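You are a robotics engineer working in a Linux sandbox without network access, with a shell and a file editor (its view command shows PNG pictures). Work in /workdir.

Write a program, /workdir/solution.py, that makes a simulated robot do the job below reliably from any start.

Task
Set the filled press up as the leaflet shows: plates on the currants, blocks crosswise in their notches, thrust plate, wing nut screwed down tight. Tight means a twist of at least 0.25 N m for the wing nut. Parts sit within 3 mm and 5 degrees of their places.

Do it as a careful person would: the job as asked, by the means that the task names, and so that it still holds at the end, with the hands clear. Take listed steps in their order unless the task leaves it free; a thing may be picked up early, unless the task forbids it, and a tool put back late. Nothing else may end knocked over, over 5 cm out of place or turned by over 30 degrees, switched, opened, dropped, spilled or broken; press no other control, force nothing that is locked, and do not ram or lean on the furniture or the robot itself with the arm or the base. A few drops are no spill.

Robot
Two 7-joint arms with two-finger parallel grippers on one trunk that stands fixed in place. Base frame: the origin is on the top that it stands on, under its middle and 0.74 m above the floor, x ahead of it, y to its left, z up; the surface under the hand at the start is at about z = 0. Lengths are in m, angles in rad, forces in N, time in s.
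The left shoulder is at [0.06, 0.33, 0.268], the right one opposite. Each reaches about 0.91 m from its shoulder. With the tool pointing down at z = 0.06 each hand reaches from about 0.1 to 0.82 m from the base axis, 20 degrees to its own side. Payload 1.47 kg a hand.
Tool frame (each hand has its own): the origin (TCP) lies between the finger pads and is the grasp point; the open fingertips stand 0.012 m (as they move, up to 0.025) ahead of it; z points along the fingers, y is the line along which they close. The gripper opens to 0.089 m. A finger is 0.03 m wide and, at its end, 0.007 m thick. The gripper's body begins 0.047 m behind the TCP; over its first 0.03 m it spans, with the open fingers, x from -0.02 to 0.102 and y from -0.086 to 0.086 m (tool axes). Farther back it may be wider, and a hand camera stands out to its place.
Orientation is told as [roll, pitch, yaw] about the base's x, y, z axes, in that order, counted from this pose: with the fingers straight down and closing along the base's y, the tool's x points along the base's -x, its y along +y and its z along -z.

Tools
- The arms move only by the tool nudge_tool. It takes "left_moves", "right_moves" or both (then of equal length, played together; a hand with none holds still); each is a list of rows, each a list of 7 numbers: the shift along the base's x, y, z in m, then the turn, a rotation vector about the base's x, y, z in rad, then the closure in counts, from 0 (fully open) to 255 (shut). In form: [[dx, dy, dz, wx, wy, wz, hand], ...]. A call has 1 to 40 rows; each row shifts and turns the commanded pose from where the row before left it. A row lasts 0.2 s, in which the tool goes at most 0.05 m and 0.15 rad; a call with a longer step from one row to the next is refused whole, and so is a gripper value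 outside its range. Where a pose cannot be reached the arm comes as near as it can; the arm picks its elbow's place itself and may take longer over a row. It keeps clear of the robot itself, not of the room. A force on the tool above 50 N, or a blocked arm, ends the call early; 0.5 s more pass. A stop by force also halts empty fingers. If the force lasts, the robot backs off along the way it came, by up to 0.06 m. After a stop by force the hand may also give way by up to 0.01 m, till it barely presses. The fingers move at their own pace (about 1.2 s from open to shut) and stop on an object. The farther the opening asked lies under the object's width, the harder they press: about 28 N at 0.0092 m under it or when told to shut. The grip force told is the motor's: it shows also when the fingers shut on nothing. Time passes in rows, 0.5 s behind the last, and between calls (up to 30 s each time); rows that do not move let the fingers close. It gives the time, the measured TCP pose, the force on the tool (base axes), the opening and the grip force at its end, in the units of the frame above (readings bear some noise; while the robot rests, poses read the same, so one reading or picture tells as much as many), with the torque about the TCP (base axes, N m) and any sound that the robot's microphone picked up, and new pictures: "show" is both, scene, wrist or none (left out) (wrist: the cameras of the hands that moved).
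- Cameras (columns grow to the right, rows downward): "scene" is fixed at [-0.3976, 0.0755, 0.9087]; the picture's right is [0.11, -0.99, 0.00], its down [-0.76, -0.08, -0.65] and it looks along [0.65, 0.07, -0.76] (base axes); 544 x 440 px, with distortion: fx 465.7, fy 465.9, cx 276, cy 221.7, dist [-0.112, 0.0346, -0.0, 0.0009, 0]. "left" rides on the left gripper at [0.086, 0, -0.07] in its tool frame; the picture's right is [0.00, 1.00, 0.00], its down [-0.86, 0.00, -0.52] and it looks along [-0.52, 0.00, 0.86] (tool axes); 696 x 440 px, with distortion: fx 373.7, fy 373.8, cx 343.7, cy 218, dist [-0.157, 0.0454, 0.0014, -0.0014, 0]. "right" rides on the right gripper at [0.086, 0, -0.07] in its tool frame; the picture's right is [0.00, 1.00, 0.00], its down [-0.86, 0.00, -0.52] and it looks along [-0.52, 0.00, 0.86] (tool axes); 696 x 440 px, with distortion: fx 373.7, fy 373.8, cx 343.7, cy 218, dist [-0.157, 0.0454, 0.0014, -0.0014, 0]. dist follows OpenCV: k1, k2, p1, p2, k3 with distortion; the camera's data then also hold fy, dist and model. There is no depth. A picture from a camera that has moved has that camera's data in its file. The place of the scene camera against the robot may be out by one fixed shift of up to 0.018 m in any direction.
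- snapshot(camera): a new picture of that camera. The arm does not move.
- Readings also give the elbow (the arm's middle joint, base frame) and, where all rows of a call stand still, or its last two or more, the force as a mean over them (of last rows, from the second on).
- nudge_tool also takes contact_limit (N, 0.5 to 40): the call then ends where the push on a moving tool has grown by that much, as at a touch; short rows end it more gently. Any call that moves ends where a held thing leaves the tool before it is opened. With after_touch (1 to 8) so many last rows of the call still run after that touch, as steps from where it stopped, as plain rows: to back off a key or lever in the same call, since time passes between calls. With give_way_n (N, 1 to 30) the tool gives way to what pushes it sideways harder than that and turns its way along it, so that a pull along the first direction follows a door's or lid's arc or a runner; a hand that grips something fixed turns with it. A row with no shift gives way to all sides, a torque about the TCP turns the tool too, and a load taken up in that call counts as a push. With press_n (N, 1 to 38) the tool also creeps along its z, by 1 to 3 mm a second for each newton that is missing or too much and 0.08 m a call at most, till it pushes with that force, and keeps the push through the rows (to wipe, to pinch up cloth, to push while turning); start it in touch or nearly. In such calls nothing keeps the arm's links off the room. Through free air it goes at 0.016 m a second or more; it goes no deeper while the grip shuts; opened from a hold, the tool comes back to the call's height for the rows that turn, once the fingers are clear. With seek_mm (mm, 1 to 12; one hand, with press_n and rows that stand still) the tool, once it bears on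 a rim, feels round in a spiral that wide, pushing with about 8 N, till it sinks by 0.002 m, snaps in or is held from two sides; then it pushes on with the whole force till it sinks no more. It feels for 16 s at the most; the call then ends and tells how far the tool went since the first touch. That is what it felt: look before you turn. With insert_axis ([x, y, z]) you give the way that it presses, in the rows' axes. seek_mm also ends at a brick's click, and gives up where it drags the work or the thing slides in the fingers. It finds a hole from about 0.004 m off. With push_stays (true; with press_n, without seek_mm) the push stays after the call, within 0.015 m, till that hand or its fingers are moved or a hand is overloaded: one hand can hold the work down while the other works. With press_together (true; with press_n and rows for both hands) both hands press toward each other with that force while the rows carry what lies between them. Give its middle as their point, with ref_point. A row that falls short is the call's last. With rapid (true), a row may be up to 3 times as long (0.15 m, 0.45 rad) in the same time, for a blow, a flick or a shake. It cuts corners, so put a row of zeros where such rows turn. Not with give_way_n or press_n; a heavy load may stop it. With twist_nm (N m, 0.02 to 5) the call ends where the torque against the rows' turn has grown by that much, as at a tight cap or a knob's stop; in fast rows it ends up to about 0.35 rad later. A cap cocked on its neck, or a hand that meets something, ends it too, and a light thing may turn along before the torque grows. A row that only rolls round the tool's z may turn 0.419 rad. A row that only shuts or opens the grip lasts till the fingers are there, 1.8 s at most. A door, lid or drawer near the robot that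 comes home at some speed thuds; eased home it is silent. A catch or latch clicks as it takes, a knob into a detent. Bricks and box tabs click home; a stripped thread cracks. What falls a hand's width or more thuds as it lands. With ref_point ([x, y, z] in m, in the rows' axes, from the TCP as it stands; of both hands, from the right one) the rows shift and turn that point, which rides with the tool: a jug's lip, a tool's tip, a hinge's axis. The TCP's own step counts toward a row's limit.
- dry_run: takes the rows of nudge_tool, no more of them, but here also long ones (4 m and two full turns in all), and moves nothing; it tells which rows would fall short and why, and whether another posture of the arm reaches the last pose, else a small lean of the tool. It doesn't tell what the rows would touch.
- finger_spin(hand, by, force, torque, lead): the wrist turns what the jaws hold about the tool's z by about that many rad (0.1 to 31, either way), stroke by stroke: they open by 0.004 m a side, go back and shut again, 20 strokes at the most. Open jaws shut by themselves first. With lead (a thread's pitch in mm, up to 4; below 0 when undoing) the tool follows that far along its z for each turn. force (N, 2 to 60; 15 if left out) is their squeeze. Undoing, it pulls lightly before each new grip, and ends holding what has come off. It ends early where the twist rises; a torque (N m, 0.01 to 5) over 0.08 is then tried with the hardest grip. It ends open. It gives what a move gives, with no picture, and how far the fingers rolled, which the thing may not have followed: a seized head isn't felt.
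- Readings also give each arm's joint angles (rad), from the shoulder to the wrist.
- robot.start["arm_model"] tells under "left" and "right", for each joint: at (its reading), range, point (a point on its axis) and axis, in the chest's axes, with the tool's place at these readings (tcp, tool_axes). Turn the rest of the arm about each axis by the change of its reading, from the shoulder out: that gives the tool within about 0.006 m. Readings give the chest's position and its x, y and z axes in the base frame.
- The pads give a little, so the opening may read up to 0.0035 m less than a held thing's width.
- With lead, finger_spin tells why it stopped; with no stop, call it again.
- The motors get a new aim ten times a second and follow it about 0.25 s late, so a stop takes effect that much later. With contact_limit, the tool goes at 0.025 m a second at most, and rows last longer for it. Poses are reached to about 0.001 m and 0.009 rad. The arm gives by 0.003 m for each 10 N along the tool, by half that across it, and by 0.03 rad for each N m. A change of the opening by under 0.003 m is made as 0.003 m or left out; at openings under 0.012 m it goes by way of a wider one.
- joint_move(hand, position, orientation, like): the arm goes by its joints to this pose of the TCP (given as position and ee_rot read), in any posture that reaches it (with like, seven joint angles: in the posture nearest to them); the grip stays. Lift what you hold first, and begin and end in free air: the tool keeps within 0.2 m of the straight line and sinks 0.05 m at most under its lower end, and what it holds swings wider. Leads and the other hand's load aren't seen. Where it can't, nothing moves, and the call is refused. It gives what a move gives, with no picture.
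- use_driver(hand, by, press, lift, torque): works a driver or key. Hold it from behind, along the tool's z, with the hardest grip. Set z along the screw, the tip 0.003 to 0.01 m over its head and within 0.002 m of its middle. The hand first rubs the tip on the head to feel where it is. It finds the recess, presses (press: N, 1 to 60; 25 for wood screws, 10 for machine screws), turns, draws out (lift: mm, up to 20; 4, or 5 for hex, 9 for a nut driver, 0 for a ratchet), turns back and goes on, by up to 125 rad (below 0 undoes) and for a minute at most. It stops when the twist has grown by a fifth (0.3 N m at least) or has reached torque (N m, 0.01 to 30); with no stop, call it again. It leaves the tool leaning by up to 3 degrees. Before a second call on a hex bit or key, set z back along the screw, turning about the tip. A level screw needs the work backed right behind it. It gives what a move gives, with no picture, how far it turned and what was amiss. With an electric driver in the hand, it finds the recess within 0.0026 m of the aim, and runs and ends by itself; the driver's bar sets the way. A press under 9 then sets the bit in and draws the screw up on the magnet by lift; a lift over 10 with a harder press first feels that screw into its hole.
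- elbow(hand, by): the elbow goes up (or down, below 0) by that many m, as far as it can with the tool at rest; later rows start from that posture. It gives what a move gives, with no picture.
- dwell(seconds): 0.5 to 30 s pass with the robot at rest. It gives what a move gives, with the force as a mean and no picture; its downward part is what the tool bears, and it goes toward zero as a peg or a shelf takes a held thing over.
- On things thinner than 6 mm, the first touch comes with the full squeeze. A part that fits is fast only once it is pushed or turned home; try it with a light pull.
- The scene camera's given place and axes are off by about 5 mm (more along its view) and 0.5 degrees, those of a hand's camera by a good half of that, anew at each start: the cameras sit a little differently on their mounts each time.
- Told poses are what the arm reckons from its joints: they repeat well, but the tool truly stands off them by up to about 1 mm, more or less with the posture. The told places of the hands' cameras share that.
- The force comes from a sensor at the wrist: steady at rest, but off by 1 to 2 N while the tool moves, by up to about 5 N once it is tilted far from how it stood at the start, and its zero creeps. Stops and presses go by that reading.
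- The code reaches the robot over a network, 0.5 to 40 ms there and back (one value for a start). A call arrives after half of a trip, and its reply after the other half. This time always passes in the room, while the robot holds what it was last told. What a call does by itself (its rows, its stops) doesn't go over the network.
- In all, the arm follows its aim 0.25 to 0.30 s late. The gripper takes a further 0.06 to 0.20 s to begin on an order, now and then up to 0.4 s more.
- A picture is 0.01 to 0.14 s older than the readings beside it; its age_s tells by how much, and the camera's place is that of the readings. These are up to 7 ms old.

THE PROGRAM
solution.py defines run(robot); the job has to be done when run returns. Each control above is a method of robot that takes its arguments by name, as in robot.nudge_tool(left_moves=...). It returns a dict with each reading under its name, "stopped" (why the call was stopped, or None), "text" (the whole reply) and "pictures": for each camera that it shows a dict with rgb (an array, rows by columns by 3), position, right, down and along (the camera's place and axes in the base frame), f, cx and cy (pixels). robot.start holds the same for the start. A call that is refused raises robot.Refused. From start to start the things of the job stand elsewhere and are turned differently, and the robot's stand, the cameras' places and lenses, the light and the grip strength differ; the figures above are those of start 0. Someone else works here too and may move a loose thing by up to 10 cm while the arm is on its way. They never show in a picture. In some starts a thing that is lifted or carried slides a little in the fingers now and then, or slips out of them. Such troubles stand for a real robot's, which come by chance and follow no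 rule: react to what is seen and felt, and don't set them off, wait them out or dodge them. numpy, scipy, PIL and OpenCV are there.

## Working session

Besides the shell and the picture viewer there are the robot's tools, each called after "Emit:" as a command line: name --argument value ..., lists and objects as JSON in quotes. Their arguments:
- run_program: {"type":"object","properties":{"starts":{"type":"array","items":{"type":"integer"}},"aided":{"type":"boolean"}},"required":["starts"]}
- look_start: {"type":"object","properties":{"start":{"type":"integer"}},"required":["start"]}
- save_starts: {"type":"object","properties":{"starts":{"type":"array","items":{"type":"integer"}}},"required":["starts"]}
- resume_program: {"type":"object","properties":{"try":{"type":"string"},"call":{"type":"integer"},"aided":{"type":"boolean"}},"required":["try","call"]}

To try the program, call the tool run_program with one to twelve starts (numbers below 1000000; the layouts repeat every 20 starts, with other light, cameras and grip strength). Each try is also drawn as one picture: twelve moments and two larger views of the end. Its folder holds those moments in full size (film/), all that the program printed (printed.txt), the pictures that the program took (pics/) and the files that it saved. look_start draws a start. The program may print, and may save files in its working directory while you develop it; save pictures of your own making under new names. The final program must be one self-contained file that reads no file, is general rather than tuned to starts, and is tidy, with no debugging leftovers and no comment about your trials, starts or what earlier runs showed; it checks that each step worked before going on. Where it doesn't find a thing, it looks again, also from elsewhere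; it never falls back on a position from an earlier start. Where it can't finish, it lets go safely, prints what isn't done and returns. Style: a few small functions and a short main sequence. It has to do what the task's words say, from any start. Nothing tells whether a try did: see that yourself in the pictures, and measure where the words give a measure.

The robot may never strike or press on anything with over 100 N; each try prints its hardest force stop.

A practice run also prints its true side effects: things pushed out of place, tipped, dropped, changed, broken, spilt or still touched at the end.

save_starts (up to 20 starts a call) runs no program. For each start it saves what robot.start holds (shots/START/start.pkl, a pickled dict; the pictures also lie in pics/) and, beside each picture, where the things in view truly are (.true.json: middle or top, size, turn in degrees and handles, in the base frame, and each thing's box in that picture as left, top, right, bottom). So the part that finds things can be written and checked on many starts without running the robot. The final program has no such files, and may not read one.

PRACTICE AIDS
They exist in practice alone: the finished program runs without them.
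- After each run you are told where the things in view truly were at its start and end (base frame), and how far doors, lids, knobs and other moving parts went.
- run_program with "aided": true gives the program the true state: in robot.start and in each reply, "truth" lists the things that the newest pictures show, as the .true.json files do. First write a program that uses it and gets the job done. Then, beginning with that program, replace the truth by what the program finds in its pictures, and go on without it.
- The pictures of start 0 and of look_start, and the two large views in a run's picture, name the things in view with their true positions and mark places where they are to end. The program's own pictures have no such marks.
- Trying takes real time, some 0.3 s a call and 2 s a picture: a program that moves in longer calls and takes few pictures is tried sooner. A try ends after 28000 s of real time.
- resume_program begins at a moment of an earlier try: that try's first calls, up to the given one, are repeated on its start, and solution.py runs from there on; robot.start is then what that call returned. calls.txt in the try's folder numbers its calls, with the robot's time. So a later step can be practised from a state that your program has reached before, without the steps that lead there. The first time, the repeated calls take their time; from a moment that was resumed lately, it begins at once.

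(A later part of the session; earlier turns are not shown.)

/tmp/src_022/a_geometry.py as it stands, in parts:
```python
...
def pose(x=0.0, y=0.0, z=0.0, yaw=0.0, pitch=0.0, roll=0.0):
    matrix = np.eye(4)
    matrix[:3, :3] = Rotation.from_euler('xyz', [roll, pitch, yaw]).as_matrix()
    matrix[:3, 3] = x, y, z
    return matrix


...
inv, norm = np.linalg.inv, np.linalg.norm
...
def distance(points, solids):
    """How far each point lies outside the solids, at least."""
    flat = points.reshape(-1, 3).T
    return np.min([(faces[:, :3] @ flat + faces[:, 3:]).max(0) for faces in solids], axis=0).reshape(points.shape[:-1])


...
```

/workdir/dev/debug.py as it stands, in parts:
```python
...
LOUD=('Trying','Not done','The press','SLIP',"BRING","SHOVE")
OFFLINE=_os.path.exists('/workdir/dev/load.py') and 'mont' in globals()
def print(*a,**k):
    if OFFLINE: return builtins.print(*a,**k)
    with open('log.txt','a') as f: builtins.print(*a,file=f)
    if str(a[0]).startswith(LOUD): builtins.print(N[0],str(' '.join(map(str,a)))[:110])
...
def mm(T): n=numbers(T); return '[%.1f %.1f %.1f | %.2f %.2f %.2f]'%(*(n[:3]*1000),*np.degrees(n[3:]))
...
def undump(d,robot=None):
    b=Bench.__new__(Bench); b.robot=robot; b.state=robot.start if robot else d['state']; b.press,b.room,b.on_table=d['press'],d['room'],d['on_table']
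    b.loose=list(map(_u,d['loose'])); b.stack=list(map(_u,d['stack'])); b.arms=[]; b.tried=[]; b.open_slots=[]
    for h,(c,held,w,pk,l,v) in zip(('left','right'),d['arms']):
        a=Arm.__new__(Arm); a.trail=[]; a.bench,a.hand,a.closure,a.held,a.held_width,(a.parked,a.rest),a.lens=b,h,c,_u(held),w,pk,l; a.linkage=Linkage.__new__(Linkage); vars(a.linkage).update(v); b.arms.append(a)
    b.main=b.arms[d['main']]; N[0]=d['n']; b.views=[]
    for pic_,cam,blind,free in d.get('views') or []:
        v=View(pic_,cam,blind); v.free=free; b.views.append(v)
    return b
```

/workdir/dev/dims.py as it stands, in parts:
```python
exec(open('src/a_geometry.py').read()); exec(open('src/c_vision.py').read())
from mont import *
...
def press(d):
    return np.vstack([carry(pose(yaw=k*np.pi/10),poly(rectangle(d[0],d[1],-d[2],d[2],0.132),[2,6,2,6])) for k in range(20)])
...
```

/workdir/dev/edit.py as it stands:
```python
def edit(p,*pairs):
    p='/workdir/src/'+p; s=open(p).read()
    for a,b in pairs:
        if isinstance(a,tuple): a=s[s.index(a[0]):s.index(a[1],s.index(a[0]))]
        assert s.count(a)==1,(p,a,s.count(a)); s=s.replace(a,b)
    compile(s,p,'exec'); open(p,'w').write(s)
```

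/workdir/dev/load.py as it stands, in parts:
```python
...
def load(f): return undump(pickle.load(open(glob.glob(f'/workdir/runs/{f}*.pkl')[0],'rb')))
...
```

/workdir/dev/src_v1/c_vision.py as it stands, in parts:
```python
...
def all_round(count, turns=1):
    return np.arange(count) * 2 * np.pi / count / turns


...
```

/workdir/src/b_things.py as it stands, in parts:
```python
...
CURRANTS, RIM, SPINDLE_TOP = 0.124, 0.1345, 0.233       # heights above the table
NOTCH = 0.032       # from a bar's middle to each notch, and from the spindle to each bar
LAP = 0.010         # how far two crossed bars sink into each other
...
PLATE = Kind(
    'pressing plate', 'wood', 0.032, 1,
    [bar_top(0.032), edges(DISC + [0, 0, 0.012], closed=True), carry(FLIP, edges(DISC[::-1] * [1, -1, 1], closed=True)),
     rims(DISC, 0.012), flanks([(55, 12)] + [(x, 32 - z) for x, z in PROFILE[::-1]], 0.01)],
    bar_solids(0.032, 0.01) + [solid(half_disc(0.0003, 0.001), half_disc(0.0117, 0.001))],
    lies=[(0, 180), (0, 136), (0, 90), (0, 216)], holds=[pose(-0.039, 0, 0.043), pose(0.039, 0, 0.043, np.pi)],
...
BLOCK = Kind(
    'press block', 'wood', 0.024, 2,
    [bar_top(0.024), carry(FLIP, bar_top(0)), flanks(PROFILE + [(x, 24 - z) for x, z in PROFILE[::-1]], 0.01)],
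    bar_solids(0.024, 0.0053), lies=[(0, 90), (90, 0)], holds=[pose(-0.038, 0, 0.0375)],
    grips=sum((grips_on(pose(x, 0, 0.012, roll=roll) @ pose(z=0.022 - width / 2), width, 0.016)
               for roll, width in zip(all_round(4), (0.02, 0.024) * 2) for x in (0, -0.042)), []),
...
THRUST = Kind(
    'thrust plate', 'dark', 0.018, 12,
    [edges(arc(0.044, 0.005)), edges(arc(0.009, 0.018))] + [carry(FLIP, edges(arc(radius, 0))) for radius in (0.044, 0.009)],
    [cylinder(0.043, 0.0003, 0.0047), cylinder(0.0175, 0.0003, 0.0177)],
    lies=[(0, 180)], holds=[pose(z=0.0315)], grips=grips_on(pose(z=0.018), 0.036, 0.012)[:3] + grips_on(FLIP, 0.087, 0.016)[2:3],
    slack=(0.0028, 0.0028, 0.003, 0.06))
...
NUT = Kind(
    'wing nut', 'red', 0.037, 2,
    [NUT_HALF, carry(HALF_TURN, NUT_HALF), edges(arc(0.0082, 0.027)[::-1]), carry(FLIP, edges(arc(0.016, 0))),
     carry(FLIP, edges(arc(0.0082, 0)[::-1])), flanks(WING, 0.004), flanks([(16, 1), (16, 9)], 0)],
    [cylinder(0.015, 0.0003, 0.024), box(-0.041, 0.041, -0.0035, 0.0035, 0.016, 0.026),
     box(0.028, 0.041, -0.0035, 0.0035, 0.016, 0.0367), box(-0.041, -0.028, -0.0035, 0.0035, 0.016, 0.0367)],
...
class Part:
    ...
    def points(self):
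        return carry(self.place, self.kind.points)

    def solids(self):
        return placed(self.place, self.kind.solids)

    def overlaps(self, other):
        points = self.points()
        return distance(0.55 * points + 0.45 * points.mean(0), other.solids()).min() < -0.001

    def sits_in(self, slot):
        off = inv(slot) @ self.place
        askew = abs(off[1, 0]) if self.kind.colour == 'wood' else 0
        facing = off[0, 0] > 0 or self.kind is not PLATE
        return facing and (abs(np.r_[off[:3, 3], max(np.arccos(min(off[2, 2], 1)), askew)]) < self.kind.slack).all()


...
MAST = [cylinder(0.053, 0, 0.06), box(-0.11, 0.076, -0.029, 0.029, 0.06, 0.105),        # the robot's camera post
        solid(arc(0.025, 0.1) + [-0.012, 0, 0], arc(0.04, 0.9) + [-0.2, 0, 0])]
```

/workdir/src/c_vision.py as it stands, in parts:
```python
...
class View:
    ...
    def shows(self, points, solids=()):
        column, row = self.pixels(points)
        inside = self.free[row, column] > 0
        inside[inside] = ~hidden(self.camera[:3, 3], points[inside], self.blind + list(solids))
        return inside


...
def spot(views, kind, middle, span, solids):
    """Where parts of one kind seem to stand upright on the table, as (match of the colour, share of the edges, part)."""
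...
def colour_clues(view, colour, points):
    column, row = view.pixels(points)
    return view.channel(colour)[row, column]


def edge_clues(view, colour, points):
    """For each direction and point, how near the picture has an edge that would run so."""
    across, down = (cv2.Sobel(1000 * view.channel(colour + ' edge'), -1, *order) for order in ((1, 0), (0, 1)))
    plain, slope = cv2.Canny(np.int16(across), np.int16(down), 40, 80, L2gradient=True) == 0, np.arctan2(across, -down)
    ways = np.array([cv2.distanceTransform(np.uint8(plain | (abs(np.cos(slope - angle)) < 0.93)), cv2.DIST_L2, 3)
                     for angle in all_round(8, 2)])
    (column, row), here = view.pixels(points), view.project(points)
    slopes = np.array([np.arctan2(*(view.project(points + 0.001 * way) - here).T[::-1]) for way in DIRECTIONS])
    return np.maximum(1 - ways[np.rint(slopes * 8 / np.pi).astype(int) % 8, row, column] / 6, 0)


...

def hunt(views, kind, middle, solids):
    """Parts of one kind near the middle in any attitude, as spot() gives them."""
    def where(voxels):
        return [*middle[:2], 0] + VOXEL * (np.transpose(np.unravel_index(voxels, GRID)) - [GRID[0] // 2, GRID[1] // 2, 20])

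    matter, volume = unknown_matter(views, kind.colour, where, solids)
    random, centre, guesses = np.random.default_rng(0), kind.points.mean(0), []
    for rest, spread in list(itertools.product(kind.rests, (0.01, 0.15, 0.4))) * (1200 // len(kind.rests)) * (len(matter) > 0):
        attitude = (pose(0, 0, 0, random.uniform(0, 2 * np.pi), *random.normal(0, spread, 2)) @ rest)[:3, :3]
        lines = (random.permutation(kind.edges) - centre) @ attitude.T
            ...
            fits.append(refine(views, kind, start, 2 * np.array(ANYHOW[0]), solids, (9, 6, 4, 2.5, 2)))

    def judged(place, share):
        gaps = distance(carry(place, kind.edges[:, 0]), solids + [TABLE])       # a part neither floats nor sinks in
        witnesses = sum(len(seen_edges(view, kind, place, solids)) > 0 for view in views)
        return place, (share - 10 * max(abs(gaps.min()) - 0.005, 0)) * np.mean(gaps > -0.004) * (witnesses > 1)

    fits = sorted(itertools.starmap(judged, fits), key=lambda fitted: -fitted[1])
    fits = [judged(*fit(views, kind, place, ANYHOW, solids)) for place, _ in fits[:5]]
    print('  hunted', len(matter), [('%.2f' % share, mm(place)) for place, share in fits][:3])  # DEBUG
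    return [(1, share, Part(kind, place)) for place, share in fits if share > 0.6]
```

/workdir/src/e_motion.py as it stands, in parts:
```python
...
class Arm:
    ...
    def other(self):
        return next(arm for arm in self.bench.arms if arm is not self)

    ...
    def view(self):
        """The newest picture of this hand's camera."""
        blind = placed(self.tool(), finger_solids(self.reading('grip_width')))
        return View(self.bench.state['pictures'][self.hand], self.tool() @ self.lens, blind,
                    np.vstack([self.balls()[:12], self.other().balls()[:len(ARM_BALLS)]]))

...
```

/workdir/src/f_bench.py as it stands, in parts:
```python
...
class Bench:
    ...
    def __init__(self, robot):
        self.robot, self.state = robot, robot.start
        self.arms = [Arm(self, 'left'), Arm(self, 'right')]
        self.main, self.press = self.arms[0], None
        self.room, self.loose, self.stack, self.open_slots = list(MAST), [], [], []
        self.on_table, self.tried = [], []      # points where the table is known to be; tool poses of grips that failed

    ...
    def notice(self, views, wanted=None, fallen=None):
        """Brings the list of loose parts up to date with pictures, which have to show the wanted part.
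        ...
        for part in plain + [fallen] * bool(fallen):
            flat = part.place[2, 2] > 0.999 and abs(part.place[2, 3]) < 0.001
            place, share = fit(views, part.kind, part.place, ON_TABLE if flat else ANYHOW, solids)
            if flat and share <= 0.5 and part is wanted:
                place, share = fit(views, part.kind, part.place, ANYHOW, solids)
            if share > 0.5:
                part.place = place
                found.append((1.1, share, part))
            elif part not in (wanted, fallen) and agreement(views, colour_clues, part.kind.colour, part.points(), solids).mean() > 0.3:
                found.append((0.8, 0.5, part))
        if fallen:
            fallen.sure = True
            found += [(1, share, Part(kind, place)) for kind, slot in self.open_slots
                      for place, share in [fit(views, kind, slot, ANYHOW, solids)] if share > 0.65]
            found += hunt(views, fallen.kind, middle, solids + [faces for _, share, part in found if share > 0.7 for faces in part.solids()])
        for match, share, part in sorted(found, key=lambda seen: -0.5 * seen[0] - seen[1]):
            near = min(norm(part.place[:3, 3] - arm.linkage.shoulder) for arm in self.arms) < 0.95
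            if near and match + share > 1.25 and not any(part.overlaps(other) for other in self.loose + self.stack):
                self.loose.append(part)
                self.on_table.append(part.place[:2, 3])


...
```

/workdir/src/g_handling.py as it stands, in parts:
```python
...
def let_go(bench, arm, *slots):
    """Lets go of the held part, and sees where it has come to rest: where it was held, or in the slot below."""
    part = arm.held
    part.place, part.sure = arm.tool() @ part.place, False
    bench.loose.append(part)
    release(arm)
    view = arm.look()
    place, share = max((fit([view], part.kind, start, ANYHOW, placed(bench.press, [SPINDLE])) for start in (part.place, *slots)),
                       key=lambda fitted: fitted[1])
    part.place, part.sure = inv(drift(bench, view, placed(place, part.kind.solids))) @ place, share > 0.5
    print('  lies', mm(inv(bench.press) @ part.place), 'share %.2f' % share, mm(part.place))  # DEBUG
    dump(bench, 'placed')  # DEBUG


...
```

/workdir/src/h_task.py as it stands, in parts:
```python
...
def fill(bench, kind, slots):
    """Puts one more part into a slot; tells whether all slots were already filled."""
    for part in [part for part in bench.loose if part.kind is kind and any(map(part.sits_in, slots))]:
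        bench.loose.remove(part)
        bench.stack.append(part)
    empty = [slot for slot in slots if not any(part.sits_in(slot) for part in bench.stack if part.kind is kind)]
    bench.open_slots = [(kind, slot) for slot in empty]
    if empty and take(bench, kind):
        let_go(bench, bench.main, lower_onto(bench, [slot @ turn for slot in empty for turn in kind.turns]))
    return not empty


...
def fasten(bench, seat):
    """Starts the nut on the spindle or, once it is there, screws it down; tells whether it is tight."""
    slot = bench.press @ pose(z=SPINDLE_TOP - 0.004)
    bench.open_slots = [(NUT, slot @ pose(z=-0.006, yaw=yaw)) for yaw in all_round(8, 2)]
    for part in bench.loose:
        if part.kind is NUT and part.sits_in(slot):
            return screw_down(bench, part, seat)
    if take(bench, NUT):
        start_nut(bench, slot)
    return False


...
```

```bash
cd /workdir; rm -rf /tmp/src_027; cp -r src /tmp/src_027; cat > /tmp/e.py <<'E'
import sys; sys.path.insert(0,'/workdir/dev')
from edit import edit
edit('b_things.py',(("    def overlaps(self, other):","    def sits_in"),'''    def core(self):
        """Points well inside the part."""
        return 0.55 * self.points() + 0.45 * self.points().mean(0)

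    def overlaps(self, other):
        return distance(self.core(), other.solids()).min() < -0.001

'''))
edit('c_vision.py',
('''def edge_clues(view, colour, points):''','''def has_its_colour(views, part, solids):
    core = part.core()
    clues = np.concatenate([colour_clues(view, part.kind.colour, core[view.shows(core, solids)]) for view in views])
    return clues.sum() > 0.3 * len(clues)


def edge_clues(view, colour, points):'''),
('''def hunt(views, kind, middle, solids):
    """Parts of one kind near the middle in any attitude, as spot() gives them."""''','''def hunt(views, kind, middle, solids, slots):
    """Parts of one kind near the middle in any attitude, or in one of the slots, as spot() gives them."""'''),
('''for place, _ in fits[:5]]
''','''for place in [place for place, _ in fits[:5]] + slots]
'''),
("for place, share in fits][:3])  # DEBUG","for place, share in fits if share > 0.4])  # DEBUG"))
edit('f_bench.py',
(("            elif part not in (wanted, fallen) and agreement","        for match, share, part in sorted"),'''            elif part not in (wanted, fallen):
                found.append((0.8, 0.5, part))
        found = [(match, share, part) for match, share, part in found if has_its_colour(views, part, solids)]
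        if fallen:
            fallen.sure = True
            known = solids + [faces for _, share, part in found if share > 0.7 for faces in part.solids()]
            hunted = hunt(views, fallen.kind, middle, known, self.open_slots.get(fallen.kind, []))
            found += [(match, share, part) for match, share, part in hunted if has_its_colour(views, part, known)]
'''),
("self.room, self.loose, self.stack, self.open_slots = list(MAST), [], [], []","self.room, self.loose, self.stack, self.open_slots = list(MAST), [], [], {}"))
edit('h_task.py',
("bench.open_slots = [(kind, slot) for slot in empty]","bench.open_slots = {kind: empty}"),
("bench.open_slots = [(NUT, slot @ pose(z=-0.006, yaw=yaw)) for yaw in all_round(8, 2)]","bench.open_slots = {NUT: [slot @ pose(z=-0.006, yaw=yaw) for yaw in all_round(8, 2)]}"))
edit('g_handling.py',("@ place, share > 0.5\n    print('  lies'","@ place, share > 0.65\n    print('  lies'"))
E
python3 /tmp/e.py; sed -i 's/b.open_slots=\[\]/b.open_slots={}/' dev/debug.py
cat > dev/exam.py <<'E'
exec(open('/workdir/dev/load.py').read())
def slots_of(b):
    def pair(level, yaw): return [b.press @ pose(z=level, yaw=yaw + half) @ pose(y=NOTCH) for half in (0, np.pi)]
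    n=len(b.stack)
    if n<2: kind,sl=PLATE,pair(CURRANTS,0)
    else:
        level=np.mean([p.place[2,3] for p in b.stack[:2]])+PLATE.height+((n-2)//2)*0.014
        if n<8: kind,sl=BLOCK,pair(level-LAP,(n//2)*np.pi/2)
        elif n==8: kind,sl=THRUST,[b.press@pose(z=level)]
        else: return {NUT:[b.press @ pose(z=SPINDLE_TOP-0.01, yaw=yaw) for yaw in all_round(8, 2)]}
    return {kind:[s for s in sl if not any(p.sits_in(s) for p in b.stack if p.kind is kind)]}
for f in sorted(sum((glob.glob(f'/workdir/runs/{g}*_examine.pkl') for g in sys.argv[1:]),[])):
    b=undump(pickle.load(open(f,'rb'))); d=[p for p in b.loose if not p.sure]
    if not d: continue
    b.open_slots=slots_of(b); d=d[0]; before=collections.Counter(p.kind.name for p in b.loose); t=time.time()
    print(f[14:],d.kind.name,mm(d.place)); old=[(p.kind,p.place) for p in b.loose if p is not d]
    b.notice(b.views,fallen=d); after=collections.Counter(p.kind.name for p in b.loose)
    print('    ->',[(p.kind.name,mm(p.place)) for p in b.loose if not any(k is p.kind and norm((q-p.place)[:3,3])<0.008 for k,q in old)],'LOST' if before-after else '',dict(before-after) or '','EXTRA' if after-before else '',dict(after-before) or '','%.0fs'%(time.time()-t),flush=True)
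E
(python3 dev/exam.py '027_start162/0066' '027_start16[047]/' '027_start17*/' '026*/' > /tmp/x1.txt 2>&1 &  python3 dev/exam.py '023*/' '024*/' > /tmp/x2.txt 2>&1; wait); grep -v hunted /tmp/x1.txt /tmp/x2.txt | cut -c13-200
```

```text
Still running in the background as job /tmp/bash_jobs.1000/14fa3ec10724 (pid 9603).
```

```bash
grep -v hunted /tmp/x1.txt /tmp/x2.txt | cut -c13-200
```

```text
026_start159/0312_examine.pkl wing nut [707.0 404.9 0.0 | 0.00 0.00 0.00]
    -> [('wing nut', '[709.5 398.3 14.5 | -63.65 -1.27 85.10]')]     30s
027_start162/0066_examine.pkl pressing plate [433.5 430.9 0.0 | 0.00 0.00 0.00]
    -> [('pressing plate', '[308.4 536.0 30.6 | -12.03 -0.14 135.92]')]     19s
027_start164/0087_examine.pkl press block [431.3 179.6 0.0 | -70.12 0.00 0.00]
    -> [('press block', '[356.1 122.0 0.0 | -65.32 0.00 0.00]')]     24s
027_start164/0311_examine.pkl thrust plate [577.0 133.9 0.0 | 0.00 0.00 0.00]
    -> [('thrust plate', '[592.9 128.2 0.7 | 135.98 -0.05 0.16]')]     25s
027_start164/0331_examine.pkl thrust plate [582.2 108.6 0.0 | 0.00 0.00 0.00]
    -> [('thrust plate', '[573.9 123.1 0.9 | 21.08 0.21 -0.24]')]     32s
027_start167/0132_examine.pkl press block [321.0 86.3 -0.0 | -11.60 0.00 0.00]
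    -> [('press block', '[364.2 169.4 -0.0 | -7.14 0.00 0.00]')]     25s
027_start171/0232_examine.pkl thrust plate [568.3 397.9 0.0 | 0.00 0.00 0.00]
    -> [('thrust plate', '[570.2 415.1 0.9 | -130.41 -0.81 0.32]')]     30s
027_start173/0108_examine.pkl press block [210.3 -72.6 0.0 | 0.00 0.00 0.00]
    -> [('press block', '[209.1 -70.4 -0.0 | 59.93 0.00 0.00]')]     33s
027_start173/0213_examine.pkl press block [215.2 242.4 0.0 | 0.00 0.00 0.00]
    -> [('press block', '[217.8 243.1 0.0 | 0.36 0.00 0.00]')]     24s
027_start173/0273_examine.pkl wing nut [755.9 402.7 0.0 | 0.00 0.00 0.00]
    -> [('wing nut', '[754.4 402.6 -1.3 | -167.40 -0.00 0.03]')]     25s
023_start121/0145_examine.pkl press block [-268.4 729.8 -0.0 | 161.83 0.00 0.00]
    -> [] LOST {'press block': 1}   27s
023_start121/0198_examine.pkl press block [276.0 278.9 -0.0 | 99.28 0.00 0.00]
    -> [('press block', '[296.1 180.0 -0.0 | -81.56 0.00 0.00]')]     26s
023_start121/0250_examine.pkl press block [296.5 180.5 -0.0 | -81.65 0.00 0.00]
    -> [('press block', '[296.5 180.1 -0.0 | -81.58 0.00 0.00]')]     28s
023_start121/0261_examine.pkl press block [296.5 180.1 -0.0 | -81.58 0.00 0.00]
    -> [('press block', '[296.3 180.1 -0.0 | -81.51 0.00 0.00]')]     32s
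023_start121/0272_examine.pkl press block [296.3 180.1 -0.0 | -81.51 0.00 0.00]
    -> [('press block', '[296.5 180.0 -0.0 | -81.58 0.00 0.00]')]     28s
023_start121/0283_examine.pkl press block [296.5 180.0 -0.0 | -81.58 0.00 0.00]
    -> [('press block', '[296.4 180.3 -0.0 | -81.59 0.00 0.00]')]     31s
023_start121/0294_examine.pkl press block [296.4 180.3 -0.0 | -81.59 0.00 0.00]
    -> [('press block', '[296.4 180.1 -0.0 | -81.54 0.00 0.00]')]     31s
023_start121/0305_examine.pkl press block [296.4 180.1 -0.0 | -81.54 0.00 0.00]
    -> [('press block', '[296.5 180.2 -0.0 | -81.55 0.00 0.00]')]     28s
023_start121/0316_examine.pkl press block [296.5 180.2 -0.0 | -81.55 0.00 0.00]
    -> [('press block', '[296.3 180.0 -0.0 | -81.58 0.00 0.00]')]     35s
023_start121/0327_examine.pkl press block [296.3 180.0 -0.0 | -81.58 0.00 0.00]
    -> [('press block', '[296.5 180.1 -0.0 | -81.55 0.00 0.00]')]     17s
023_start121/0338_examine.pkl press block [296.5 180.1 -0.0 | -81.55 0.00 0.00]
    -> [('press block', '[296.3 180.0 -0.0 | -81.53 0.00 0.00]')]     16s
023_start121/0349_examine.pkl press block [296.3 180.0 -0.0 | -81.53 0.00 0.00]
    -> [('press block', '[296.5 180.2 -0.0 | -81.54 0.00 0.00]')]     19s
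023_start121/0360_examine.pkl press block [296.5 180.2 -0.0 | -81.54 0.00 0.00]
    -> [('press block', '[296.8 180.2 -0.0 | -81.56 0.00 0.00]')]     18s
023_start121/0371_examine.pkl press block [296.8 180.2 -0.0 | -81.56 0.00 0.00]
    -> [('press block', '[296.5 179.9 -0.0 | -81.62 0.00 0.00]')]     21s
023_start121/0382_examine.pkl press block [296.5 179.9 -0.0 | -81.62 0.00 0.00]
    -> [('press block', '[296.6 180.1 -0.0 | -81.55 0.00 0.00]')]     23s
023_start121/0393_examine.pkl press block [296.6 180.1 -0.0 | -81.55 0.00 0.00]
    -> [('press block', '[296.4 180.4 -0.0 | -81.60 0.00 0.00]')]     20s
023_start121/0404_examine.pkl press block [296.4 180.4 -0.0 | -81.60 0.00 0.00]
    -> [('press block', '[296.4 180.2 -0.0 | -81.52 0.00 0.00]')]     17s
023_start121/0415_examine.pkl press block [296.4 180.2 -0.0 | -81.52 0.00 0.00]
    -> [('press block', '[296.4 180.2 -0.0 | -81.55 0.00 0.00]')]     22s
023_start121/0426_examine.pkl press block [296.4 180.2 -0.0 | -81.55 0.00 0.00]
    -> [('press block', '[296.4 180.1 -0.0 | -81.56 0.00 0.00]')]     22s
023_start121/0437_examine.pkl press block [296.4 180.1 -0.0 | -81.56 0.00 0.00]
    -> [('press block', '[296.6 180.2 -0.0 | -81.59 0.00 0.00]')]     19s
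023_start121/0448_examine.pkl press block [296.6 180.2 -0.0 | -81.59 0.00 0.00]
    -> [('press block', '[296.3 180.4 -0.0 | -81.53 0.00 0.00]')]     22s
023_start121/0459_examine.pkl press block [296.3 180.4 -0.0 | -81.53 0.00 0.00]
    -> [('press block', '[296.4 180.1 -0.0 | -81.57 0.00 0.00]')]     22s
023_start126/0041_examine.pkl pressing plate [752.2 484.2 -0.0 | 32.41 0.00 0.00]
    -> [('pressing plate', '[815.8 561.4 -0.5 | 33.20 -0.00 0.04]')]     14s
023_start130/0065_examine.pkl pressing plate [637.2 306.8 0.0 | 0.00 0.00 0.00]
    -> [('pressing plate', '[653.5 306.4 0.0 | -169.12 0.19 0.11]')]     14s
023_start130/0272_examine.pkl wing nut [694.7 495.6 0.0 | 0.00 0.00 0.00]
    -> [('wing nut', '[693.4 495.1 -0.4 | 59.68 -0.40 0.14]')]     17s
023_start137/0043_examine.pkl pressing plate [562.8 105.1 0.0 | -37.49 0.00 0.00]
    -> [('thrust plate', '[804.0 36.9 0.0 | 0.09 0.00 0.00]'), ('pressing plate', '[641.7 139.5 -0.0 | -36.32 0.00 0.00]')]     27s
023_start138/0087_examine.pkl press block [217.0 -66.0 -0.0 | -11.11 0.00 0.00]
    -> [('press block', '[153.8 -51.3 -0.5 | 169.58 0.47 -0.18]')]     18s
```

```bash
cd /workdir; grep -v "# DEBUG" -h src/*.py | awk 'length>120' | wc -l; grep -v "# DEBUG" -h src/*.py | awk 'length>130' | wc -l;  grep -v "# DEBUG" -h src/*.py | wc; python3 -m pyflakes --version; python3 -m pycodestyle --version; cat dev/inject.py; cat /tmp/all.sh; cat /tmp/t.py
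```

```text
51
9
   1477    9786   77899
import random,zlib
LIMIT=[620]; PENDING=[]
def let_fall(bench,lo,hi,z,roll=0):
    arm=bench.main; a=random.uniform(0,6.28); r=random.uniform(lo,hi); builtins.print(N[0],'DROP',arm.held.kind.name,round(r,2),z,roll)
    if roll: spots=[p for p,c in sorted(free_places(bench,arm.held.kind),key=lambda t:t[1])[:12]]; ways=[(None,[shifted(p,[0,0,z+up])@pose(yaw=y,pitch=roll)@inv(arm.held.place)]) for p in spots for y in all_round(6) for up in (0,0.03,0.06)]
    else: ways=[(None,[bench.press@pose(r*np.cos(a+d),r*np.sin(a+d),z+up,yaw)@inv(arm.held.place)]) for yaw in [random.uniform(0,6.28) for _ in range(6)] for d in (0,1,2) for up in (0,0.02)]
    arm.travel(arm.options(ways,bench.obstacles()))
    held,arm.held=arm.held,None; arm.fingers(min(0.089,arm.held_width+0.02)); arm.back_off(0.04); arm.held=held; arm.fingers(0)
_lower=lower_onto
def lower_onto(bench,*a):
    if PENDING: let_fall(bench,*PENDING.pop())
    return _lower(bench,*a)
def regain(bench,kind):
    if not take(bench,kind): return False
    if PENDING: let_fall(bench,*PENDING.pop())
    builtins.print(N[0],'REGAINED',kind.name); put_aside(bench,bench.main); return True
def run(robot):
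    seed=zlib.crc32(np.array(robot.start['pictures']['scene']['rgb']).tobytes()); random.seed(seed)
    bench=Bench(robot); survey(bench)
    pair=lambda level,yaw:[bench.press @ pose(z=level, yaw=yaw + half) @ pose(y=NOTCH) for half in (0, np.pi)]
    P=pair(CURRANTS,0); level=CURRANTS+0.032
    jobs=[((0.13,0.17,0.17),(fill,PLATE,P[:1])),((0.03,0.08,0.16),(fill,PLATE,P)),((0.1,0.16,0.24),(regain,NUT)),((0,0,0.08,1.9),(regain,THRUST)),
          (None,(fill,BLOCK,pair(level-LAP,np.pi/2)[:1])),((0.03,0.06,level+0.03),(fill,BLOCK,pair(level-LAP,np.pi/2)))]
    if seed%2: jobs=jobs[2:4]+jobs[:2]+jobs[4:]
    try:
        for drop,job in jobs:
            PENDING[:]=[drop] if drop else []; n=N[0]
            try: attempt(bench,*job); builtins.print(N[0],'ok',job[1].name)
            except Impasse as e:
                builtins.print(N[0],'FAILED',job[1].name,e)
                if N[0]>LIMIT[0] or job[0] is fill: break
                bench.loose=[p for p in bench.loose if p.kind is not job[1] or p.sure]
    finally: LIMIT[0]+=20; withdraw(bench)
export OMP_NUM_THREADS=1; (timeout 560 python3 -u $1 0 1 2 3 4 5 6 7 8 9 > /tmp/o1.txt 2>&1 &  timeout 560 python3 -u $1 10 11 12 13 14 15 16 17 18 19 > /tmp/o2.txt 2>&1; wait); cat /tmp/o1.txt /tmp/o2.txt | sed 's/ \[[0-9]*\]$//' | awk '/^==/{delete s} !s[$0]++' | cut -c1-200
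exec(open('/workdir/dev/fake.py').read()); blind()
import builtins
for i in map(int,sys.argv[1:]):
    t=time.time(); r,b=world(i); builtins.print('== layout',i,b.main.hand,len(b.loose),mm(b.press))
    try:
        b.main.other().park(); list(build(b)); withdraw(b)
    except (Trouble,Impasse,SystemExit) as e: builtins.print('FAIL',e)
    builtins.print('   calls',r.n,'time %.0f'%(time.time()-t),'routes',np.percentile(ROUTES,[50,90,100],axis=0).T.round(1).tolist(),ROUTES.clear() or '',flush=True)
python3.13: No module named pyflakes
python3.13: No module named pycodestyle
```

```bash
grep -v hunted /tmp/x2.txt | tail -n +55 | cut -c1-200; cd /workdir; for f in src/*.py; do grep -v "# DEBUG" $f | awk -v f=$(basename $f) 'length>120{print f": "$0}'; done
```

```text
023_start138/0289_examine.pkl thrust plate [446.0 -45.4 226.6 | 59.51 -1.53 2.20]
    -> [('thrust plate', '[448.9 -41.5 197.9 | 179.67 2.01 0.80]')]     20s
024_start121/0258_examine.pkl press block [296.5 180.5 -0.0 | -81.65 0.00 0.00]
    -> [('press block', '[268.4 251.5 -0.0 | 71.17 0.00 0.00]')]     24s
b_things.py:     slants = [(0, 0)] + [(sign * pitch, sign * lean) for sign in (1, -1) for pitch, lean in ((0.45, 0), (0.9, 0), (0, 0.3))]
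b_things.py:     return [Grip(face @ pose(0, 0, fingertip(width) * np.cos(pitch) + 0.015 * abs(np.sin(pitch)) - depth, yaw, pitch) @ DOWN, width, lean)
b_things.py:         self.rests = [shifted(attitude, [0, 0, -carry(attitude, self.edges[:, 0])[:, 2].min()]) for attitude in attitudes]
b_things.py:     return np.vstack([np.stack([points, ahead, outside], axis=1), np.stack([points, 2 * points - ahead, outside], axis=1) + [0, 0, height]])
b_things.py:     [edges(arc(0.044, 0.005)), edges(arc(0.009, 0.018))] + [carry(FLIP, edges(arc(radius, 0))) for radius in (0.044, 0.009)],
b_things.py:     lies=[(0, 180)], holds=[pose(z=0.0315)], grips=grips_on(pose(z=0.018), 0.036, 0.012)[:3] + grips_on(FLIP, 0.087, 0.016)[2:3],
b_things.py:     grips=grips_on(pose(z=0.027), 0.032, 0.02) + grips_on(pose(0.036, 0, 0.037), 0.008, 0.017) + grips_on(FLIP, 0.032, 0.014)
b_things.py: STAVES = np.vstack([carry(pose(yaw=turn * np.pi / 10), edges(rectangle(0.0712, 0.079, -0.0094, 0.0094, RIM), 0.003, True))
b_things.py: SPINDLE = solid(*(arc(radius, z, count=21) for radius, z in ((0.009, 0), (0.009, SPINDLE_TOP - 0.004), (0.005, SPINDLE_TOP))))
b_things.py: FEET = np.vstack([arc(radius, 0.004, turn - 0.07, turn + 0.07, 5) for radius in (0.1, 0.11) for turn in np.arange(4) * np.pi / 2])
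b_things.py: SHEET = pose(y=0.097, yaw=np.pi, roll=np.pi / 3)        # the leaflet leans back on a stand; this frame has y up its face
b_things.py:                 for y, weight in ((-0.15, 0.25), (-0.08, 0.25), (-0.03, 0.25), (-0.006, 0.25), (0.006, -0.5), (0.03, -0.5))]
c_vision.py:     return sum(weight * top_view(views, channel, carry(place, points)[None], solids).mean() for channel, points, weight in pattern)
c_vision.py:     """Where parts of one kind seem to stand upright on the table, as (match of the colour, share of the edges, part)."""
c_vision.py:     for match, guess in search(views, kind.pattern, middle, span, span / 130, [0] if kind.round else all_round(60), solids, 10):
c_vision.py:             place, share = max((fit(views, kind, start, ON_TABLE, solids) for start in starts), key=lambda fitted: fitted[1])
c_vision.py: # A part that has fallen may lie anywhere and anyhow. It is looked for in a grid of voxels, with edges in these directions.
c_vision.py:     """The voxels outside the solids that have the colour in all views, and a volume of their edges in each direction."""
c_vision.py:         return [*middle[:2], 0] + VOXEL * (np.transpose(np.unravel_index(voxels, GRID)) - [GRID[0] // 2, GRID[1] // 2, 20])
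c_vision.py:     for rest, spread in list(itertools.product(kind.rests, (0.01, 0.15, 0.4))) * (1200 // len(kind.rests)) * (len(matter) > 0):
c_vision.py:         likely = matter[np.argsort(volume.ravel()[cells[:12, None] + matter].sum(0, dtype=np.int16), kind='stable')[-600:]]
d_arm.py:             step = (slopes @ np.linalg.solve(slopes.swapaxes(1, 2) @ slopes + 2e-4 * np.eye(6), error[..., None]))[..., 0]
e_motion.py:         """Postures near one end of a route: with the tool raised straight, raised and shifted at random, and folded up."""
e_motion.py:                 costs[a, b] = costs[b, a] = lengths[a, b] + penalties(np.linspace(nodes[a], nodes[b], int(lengths[a, b] / 0.02))).max()
e_motion.py:             return [posture for a, b in zip(route, route[1:]) for posture in np.linspace(a, b, int(size(abs(b - a))) + 2)[1:]]
e_motion.py:         tools = [self.tool(), *self.linkage.tools(np.array(cut(lambda turns: max(turns @ LEVERS / 0.04, turns.sum() / 0.13))))]
f_bench.py:                 self.loose.append(Part(lost.kind, pose(x, y, RIM * (norm(self.press[:2, 3] - [x, y]) < 0.11)), sure=False))
f_bench.py:         return [TABLE] + rim + self.standing() + [faces for part in self.loose if part is not but for faces in part.solids()]
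f_bench.py:         middle, span = (fallen.place[:3, 3], 0.3) if fallen else (eye + along * eye[2] / max(-along[2], 0.6), min(0.5, 1.3 * eye[2]))
f_bench.py:             norm((part.place - view.camera)[:3, 3]) < 0.5 and view.shows(part.points() + [0, 0, 0.002], solids).mean() > 0.9
f_bench.py:         plain, leaflet = search(views, LEAFLET_PATTERN, (0.5, 0), 0.75, 0.008, all_round(90), MAST + placed(press, PRESS))[0]
f_bench.py:             for bearing in bearings for height, back in ((0.18, 0.04), (0.28, 0.02), (0.18, 0.16), (0.3, 0.1), (0.25, 0.25))]
f_bench.py:         views = [view for side in all_round(4) for view in look_at(bench, arm, doubtful.place[:3, 3], side + all_round(3, 4))]
f_bench.py:     spots = [pose(z=RIM)] + [pose(yaw=bearing) @ pose(radius) for radius, count in ((0.28, 6), (0.55, 10)) for bearing in all_round(count)]
g_handling.py:                for option in arm.options([(choice, approach(*choice)) for choice in choices if opening_for(choice[1]) == opening],
g_handling.py:     place, share = max((fit([view], part.kind, start, ANYHOW, placed(bench.press, [SPINDLE])) for start in (part.place, *slots)),
g_handling.py:         if seen.kind is part.kind and norm(step_between(expected.place, seen.place @ turn) * [10, 10, 10, 1, 1, 1]) < 0.3:
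g_handling.py:     """How much bare table there is round each spot; the table is known to reach a little beyond where things have stood."""
g_handling.py:     crowding = {(x, y): 40 * max(0.085 - room, 0) for (x, y, _), room in zip(spots, room_at(bench, spots)) if room > 0.055}
g_handling.py:         tools = [(place @ turn @ rest @ inv(part.place), cost) for place, cost in places for turn in part.kind.turns[:2]]
g_handling.py:     return (gaps - balls[:, 3:] - coming[:, 3]).min() > 0.002 and one.hold[:3, 2] @ other.hold[:3, 2] < 0.4 and not other.lean
g_handling.py:     ways = [(cost + 3 * place[2, 3] + (norm((place - bench.press)[:2, 3]) < 0.17), [place @ inv(part.place)]) for cost, (place, _), _ in taking]
g_handling.py:             options = ways_to_take(taker, [(giver.tool() @ part.place, grip) for grip in grips], bench.obstacles(), alone=False)
g_handling.py:     """Ways for the shut fingers to push a part along the table, each labelled with the room gained, its start and its shift."""
g_handling.py:                for arm in bench.arms for options in [arm.options(ways, bench.obstacles(part), 0.001, alone=True)] if options]
g_handling.py:             grips = [grip for grip in part.kind.grips if any(fit_together(grip, top) for top in tops)] if tipped else tops
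h_task.py: STROKE, PLAY = np.pi, 0.6       # how far one stroke turns the nut, and how far the fingers turn before they meet its wings
h_task.py:     starts = [bench.press @ pose(z=z, yaw=yaw) for yaw in all_round(20, 2) for z in SPINDLE_TOP - np.array([0.006, 0.016])]
h_task.py:     start = max((refine([view], NUT, start, ANYHOW[0], spindle, (9, 5, 3, 2)) for start in starts), key=lambda fitted: fitted[1])[0]
h_task.py:     tool = arm.travel(arm.options([(tool, [shifted(tool, over)] + [tool @ pose(yaw=turn) for turn in np.linspace(0, STROKE + PLAY, 4)])
h_task.py:     to_do = ['the plates', 'the first layer of blocks', 'the second layer', 'the third layer', 'the thrust plate', 'the wing nut']
```

```bash
cd /workdir/runs; for d in 023_start1{23,26,28,30,32,37} 026_start159 027_start1{60,64,65,67,69,71,73}; do echo $d $(grep -E "twist |  nut " $d/log.txt | tail -3 | cut -c1-75 | tr '\n' ' '); done; grep "  lies" 027_start165/log.txt | cut -c1-70; tail -42 027_start165/calls.txt | cut -c1-260 | head -30
```

```text
023_start123 nut [-0.2 0.4 226.2 | 21.16 0.71 0.36] 0.84 [245] twist -0.02 0.57 7 [324] nut [0.1 0.6 215.5 | 152.44 0.87 -0.00] 0.90 [327]
023_start126 nut [1.1 0.7 227.2 | 14.66 -0.91 0.11] 0.91 [277] twist 0.02 0.6 7 [356] nut [-0.3 1.0 215.7 | 143.87 0.42 -0.53] 0.90 [359]
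023_start128 nut [0.9 0.7 227.1 | 12.19 -0.59 -0.15] 0.99 [257] twist 0.02 0.56 4 [333] nut [-0.5 -0.0 215.4 | 162.02 0.36 0.78] 0.84 [336]
023_start130 nut [0.6 -0.0 227.3 | 14.91 0.54 0.47] 0.99 [297] twist 0.01 0.56 7 [376] nut [0.1 1.0 216.0 | 135.11 0.23 0.04] 0.89 [379]
023_start132 nut [0.6 0.7 226.7 | 14.84 -0.72 0.41] 0.97 [306] twist -0.01 0.56 6 [384] nut [0.0 0.3 215.4 | 144.75 0.86 0.26] 0.95 [387]
023_start137 nut [1.6 0.9 227.3 | 29.99 -1.59 0.00] 0.95 [342] twist -0.01 0.57 7 [421] nut [-0.6 0.5 215.5 | 160.45 -0.23 0.49] 0.94 [424]
026_start159 nut [0.4 0.6 226.3 | 15.35 -0.44 0.17] 0.98 [391] twist -0.03 0.62 6 [469] nut [0.0 0.9 215.6 | 145.83 0.72 0.31] 0.92 [472]
027_start160 nut [0.4 0.4 226.7 | 14.80 0.56 0.16] 0.99 [322] twist -0.01 0.59 6 [400] nut [-0.2 0.8 215.9 | 144.55 0.73 -0.22] 0.92 [403]
027_start164 nut [0.9 0.7 227.6 | 30.72 0.08 -0.28] 0.95 [407] twist 0.0 0.68 8 [488] nut [-0.3 0.2 215.6 | 162.06 0.38 0.58] 0.84 [491]
027_start165 nut [1.4 0.7 227.3 | 15.15 -1.26 0.17] 0.97 [287] twist 0.01 0.64 9 [368] nut [-0.2 1.0 215.5 | 131.11 0.07 0.06] 0.89 [371]
027_start167 nut [1.6 0.9 227.8 | 30.32 -1.13 -0.21] 0.96 [344] twist -0.02 0.65 8 [425] nut [0.5 0.5 215.6 | 147.81 0.88 -0.32] 0.93 [428]
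027_start169 nut [0.6 0.4 227.2 | 15.58 0.06 0.42] 0.97 [271] twist -0.01 0.57 6 [349] nut [0.0 0.2 215.5 | 136.36 0.91 -0.06] 0.90 [352]
027_start171 nut [1.0 -0.0 227.0 | -1.75 -0.75 0.03] 0.98 [279] twist 0.0 0.61 6 [357] nut [-0.1 0.4 215.7 | 132.02 0.16 0.23] 0.93 [360]
027_start173 nut [0.9 0.4 226.7 | 15.06 -0.43 0.29] 0.99 [298] twist -0.02 0.64 7 [377] nut [0.0 0.5 215.7 | 132.56 0.54 0.71] 0.91 [380]
  lies [-0.2 31.7 124.3 | -0.10 0.49 0.16] share 0.90 [439.3 196.7 124
  lies [0.1 -32.3 124.0 | -179.72 -0.41 0.46] share 0.91 [394.1 241.9 
  lies [32.5 -0.7 145.6 | -90.44 0.30 0.26] share 0.85 [393.3 196.7 14
  lies [-32.1 0.1 145.9 | -89.67 0.64 0.25] share 0.80 [439.8 241.6 14
  lies [0.6 32.4 160.0 | 179.86 0.82 0.43] share 0.93 [439.3 195.6 160
  lies [-0.4 -31.5 160.4 | 0.15 0.84 -0.29] share 0.89 [395.0 241.8 16
  lies [376.1 101.7 0.7 | 15.04 0.04 0.28] share 0.90 [221.4 -117.9 0.
  lies [-32.1 1.3 173.7 | -90.19 0.66 -0.13] share 0.85 [440.6 240.7 1
  lies [-203.5 -55.3 0.5 | 75.54 -0.41 -0.01] share 0.92 [522.5 401.6 
  lies [32.0 0.1 173.7 | -90.20 0.26 -0.06] share 0.83 [394.3 196.5 17
  lies [-0.9 1.2 198.7 | -90.63 0.43 -0.08] share 0.79 [418.4 218.8 19
  lies [1.2 0.5 226.5 | -164.99 1.11 0.07] share 0.97 [416.4 217.9 226
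333 660.6 s nudge_tool
334 663.4 s nudge_tool
335 669.1 s nudge_tool
336 670.0 s nudge_tool
337 671.2 s nudge_tool
338 673.4 s nudge_tool
339 674.1 s nudge_tool
340 676.9 s nudge_tool
341 682.6 s nudge_tool
342 683.6 s nudge_tool
343 684.7 s nudge_tool
344 686.9 s nudge_tool
345 687.6 s nudge_tool
346 690.4 s nudge_tool
347 696.1 s nudge_tool
348 697.1 s nudge_tool
349 698.2 s nudge_tool
350 700.4 s nudge_tool
351 701.1 s nudge_tool
352 703.9 s nudge_tool
353 709.6 s nudge_tool
354 710.6 s nudge_tool
355 711.8 s nudge_tool
356 713.9 s nudge_tool
357 714.7 s nudge_tool
358 717.4 s nudge_tool
359 720.2 s nudge_tool
360 721.5 s nudge_tool
361 722.9 s nudge_tool
362 724.2 s nudge_tool
```

```bash
cd /workdir/runs/027_start165; ls | grep -v pkl; ls film; ls pics | tail -5; cat printed.txt | tail -5; cat /workdir/shots/5/pics/000_scene.true.json | head -c 1500; tail -12 calls.txt
```

```text
calls.txt
film
film.png
log.txt
pics
printed.txt
solution.py
00_0s.png
01_21s.png
02_74s.png
03_113s.png
04_147s.png
05_186s.png
06_231s.png
07_286s.png
08_354s.png
09_492s.png
10_616s.png
11_741s.png
328_left.png
329_left.json
329_left.png
418_left.json
418_left.png
155 BRING left press block  [115.1 -175.0 0.0 | 58.16 0.00 0.00] [155]
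194 BRING left press block  [214.3 315.9 -0.0 | 68.57 0.00 0.00] [194]
371 The press is set up and the wing nut is tight.
{"time_s": 0.0, "things": [{"name": "pressing plate", "centre": [0.386, 0.389, 0.016], "size": [0.138, 0.067, 0.032], "yaw": -25.0, "tilt": 0, "foot_top_z": [0.0, 0.032], "box": [289, 266, 338, 291]}, {"name": "pressing plate", "centre": [0.664, 0.33, 0.016], "size": [0.138, 0.067, 0.032], "yaw": -128.0, "tilt": 0, "foot_top_z": [0.0, 0.032], "box": [191, 257, 231, 297]}, {"name": "press block", "centre": [0.359, -0.137, 0.012], "size": [0.11, 0.02, 0.024], "yaw": 68.0, "tilt": 0, "foot_top_z": [0.0, 0.024], "box": [282, 164, 294, 186]}, {"name": "press block", "centre": [0.31, 0.037, 0.012], "size": [0.11, 0.02, 0.024], "yaw": 176.0, "tilt": 0, "foot_top_z": [0.0, 0.024], "box": [312, 197, 329, 206]}, {"name": "press block", "centre": [0.537, 0.077, 0.012], "size": [0.11, 0.02, 0.024], "yaw": -120.0, "tilt": 0, "foot_top_z": [0.0, 0.024], "box": [233, 203, 254, 229]}, {"name": "press block", "centre": [0.215, 0.315, 0.012], "size": [0.11, 0.02, 0.024], "yaw": 69.0, "tilt": 0, "foot_top_z": [0.0, 0.024], "box": [358, 239, 369, 271]}, {"name": "press block", "centre": [0.114, -0.175, 0.012], "size": [0.11, 0.02, 0.024], "yaw": 58.0, "tilt": 0, "foot_top_z": [0.0, 0.024], "box": [345, 154, 360, 175]}, {"name": "press block", "centre": [0.134, 0.14, 0.012], "size": [0.11, 0.02, 0.024], "yaw": 31.0, "tilt": 0, "foot_top_z": [0.0, 0.024], "box": [358, 205, 387, 227]}, {"name": "thrust plate", "centre": [0.44, 0.519, 0.009], "size": [0.088, 0.088, 0.018], "yaw": -140.0, "tilt": 0, 363 725.6 s nudge_tool
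364 727.0 s nudge_tool
365 728.3 s nudge_tool
366 729.7 s nudge_tool
367 731.0 s nudge_tool
368 732.4 s nudge_tool
369 733.7 s nudge_tool
370 735.3 s nudge_tool
371 736.6 s nudge_tool
372 737.4 s nudge_tool
373 740.0 s joint_move
374 741.5 s joint_move
```

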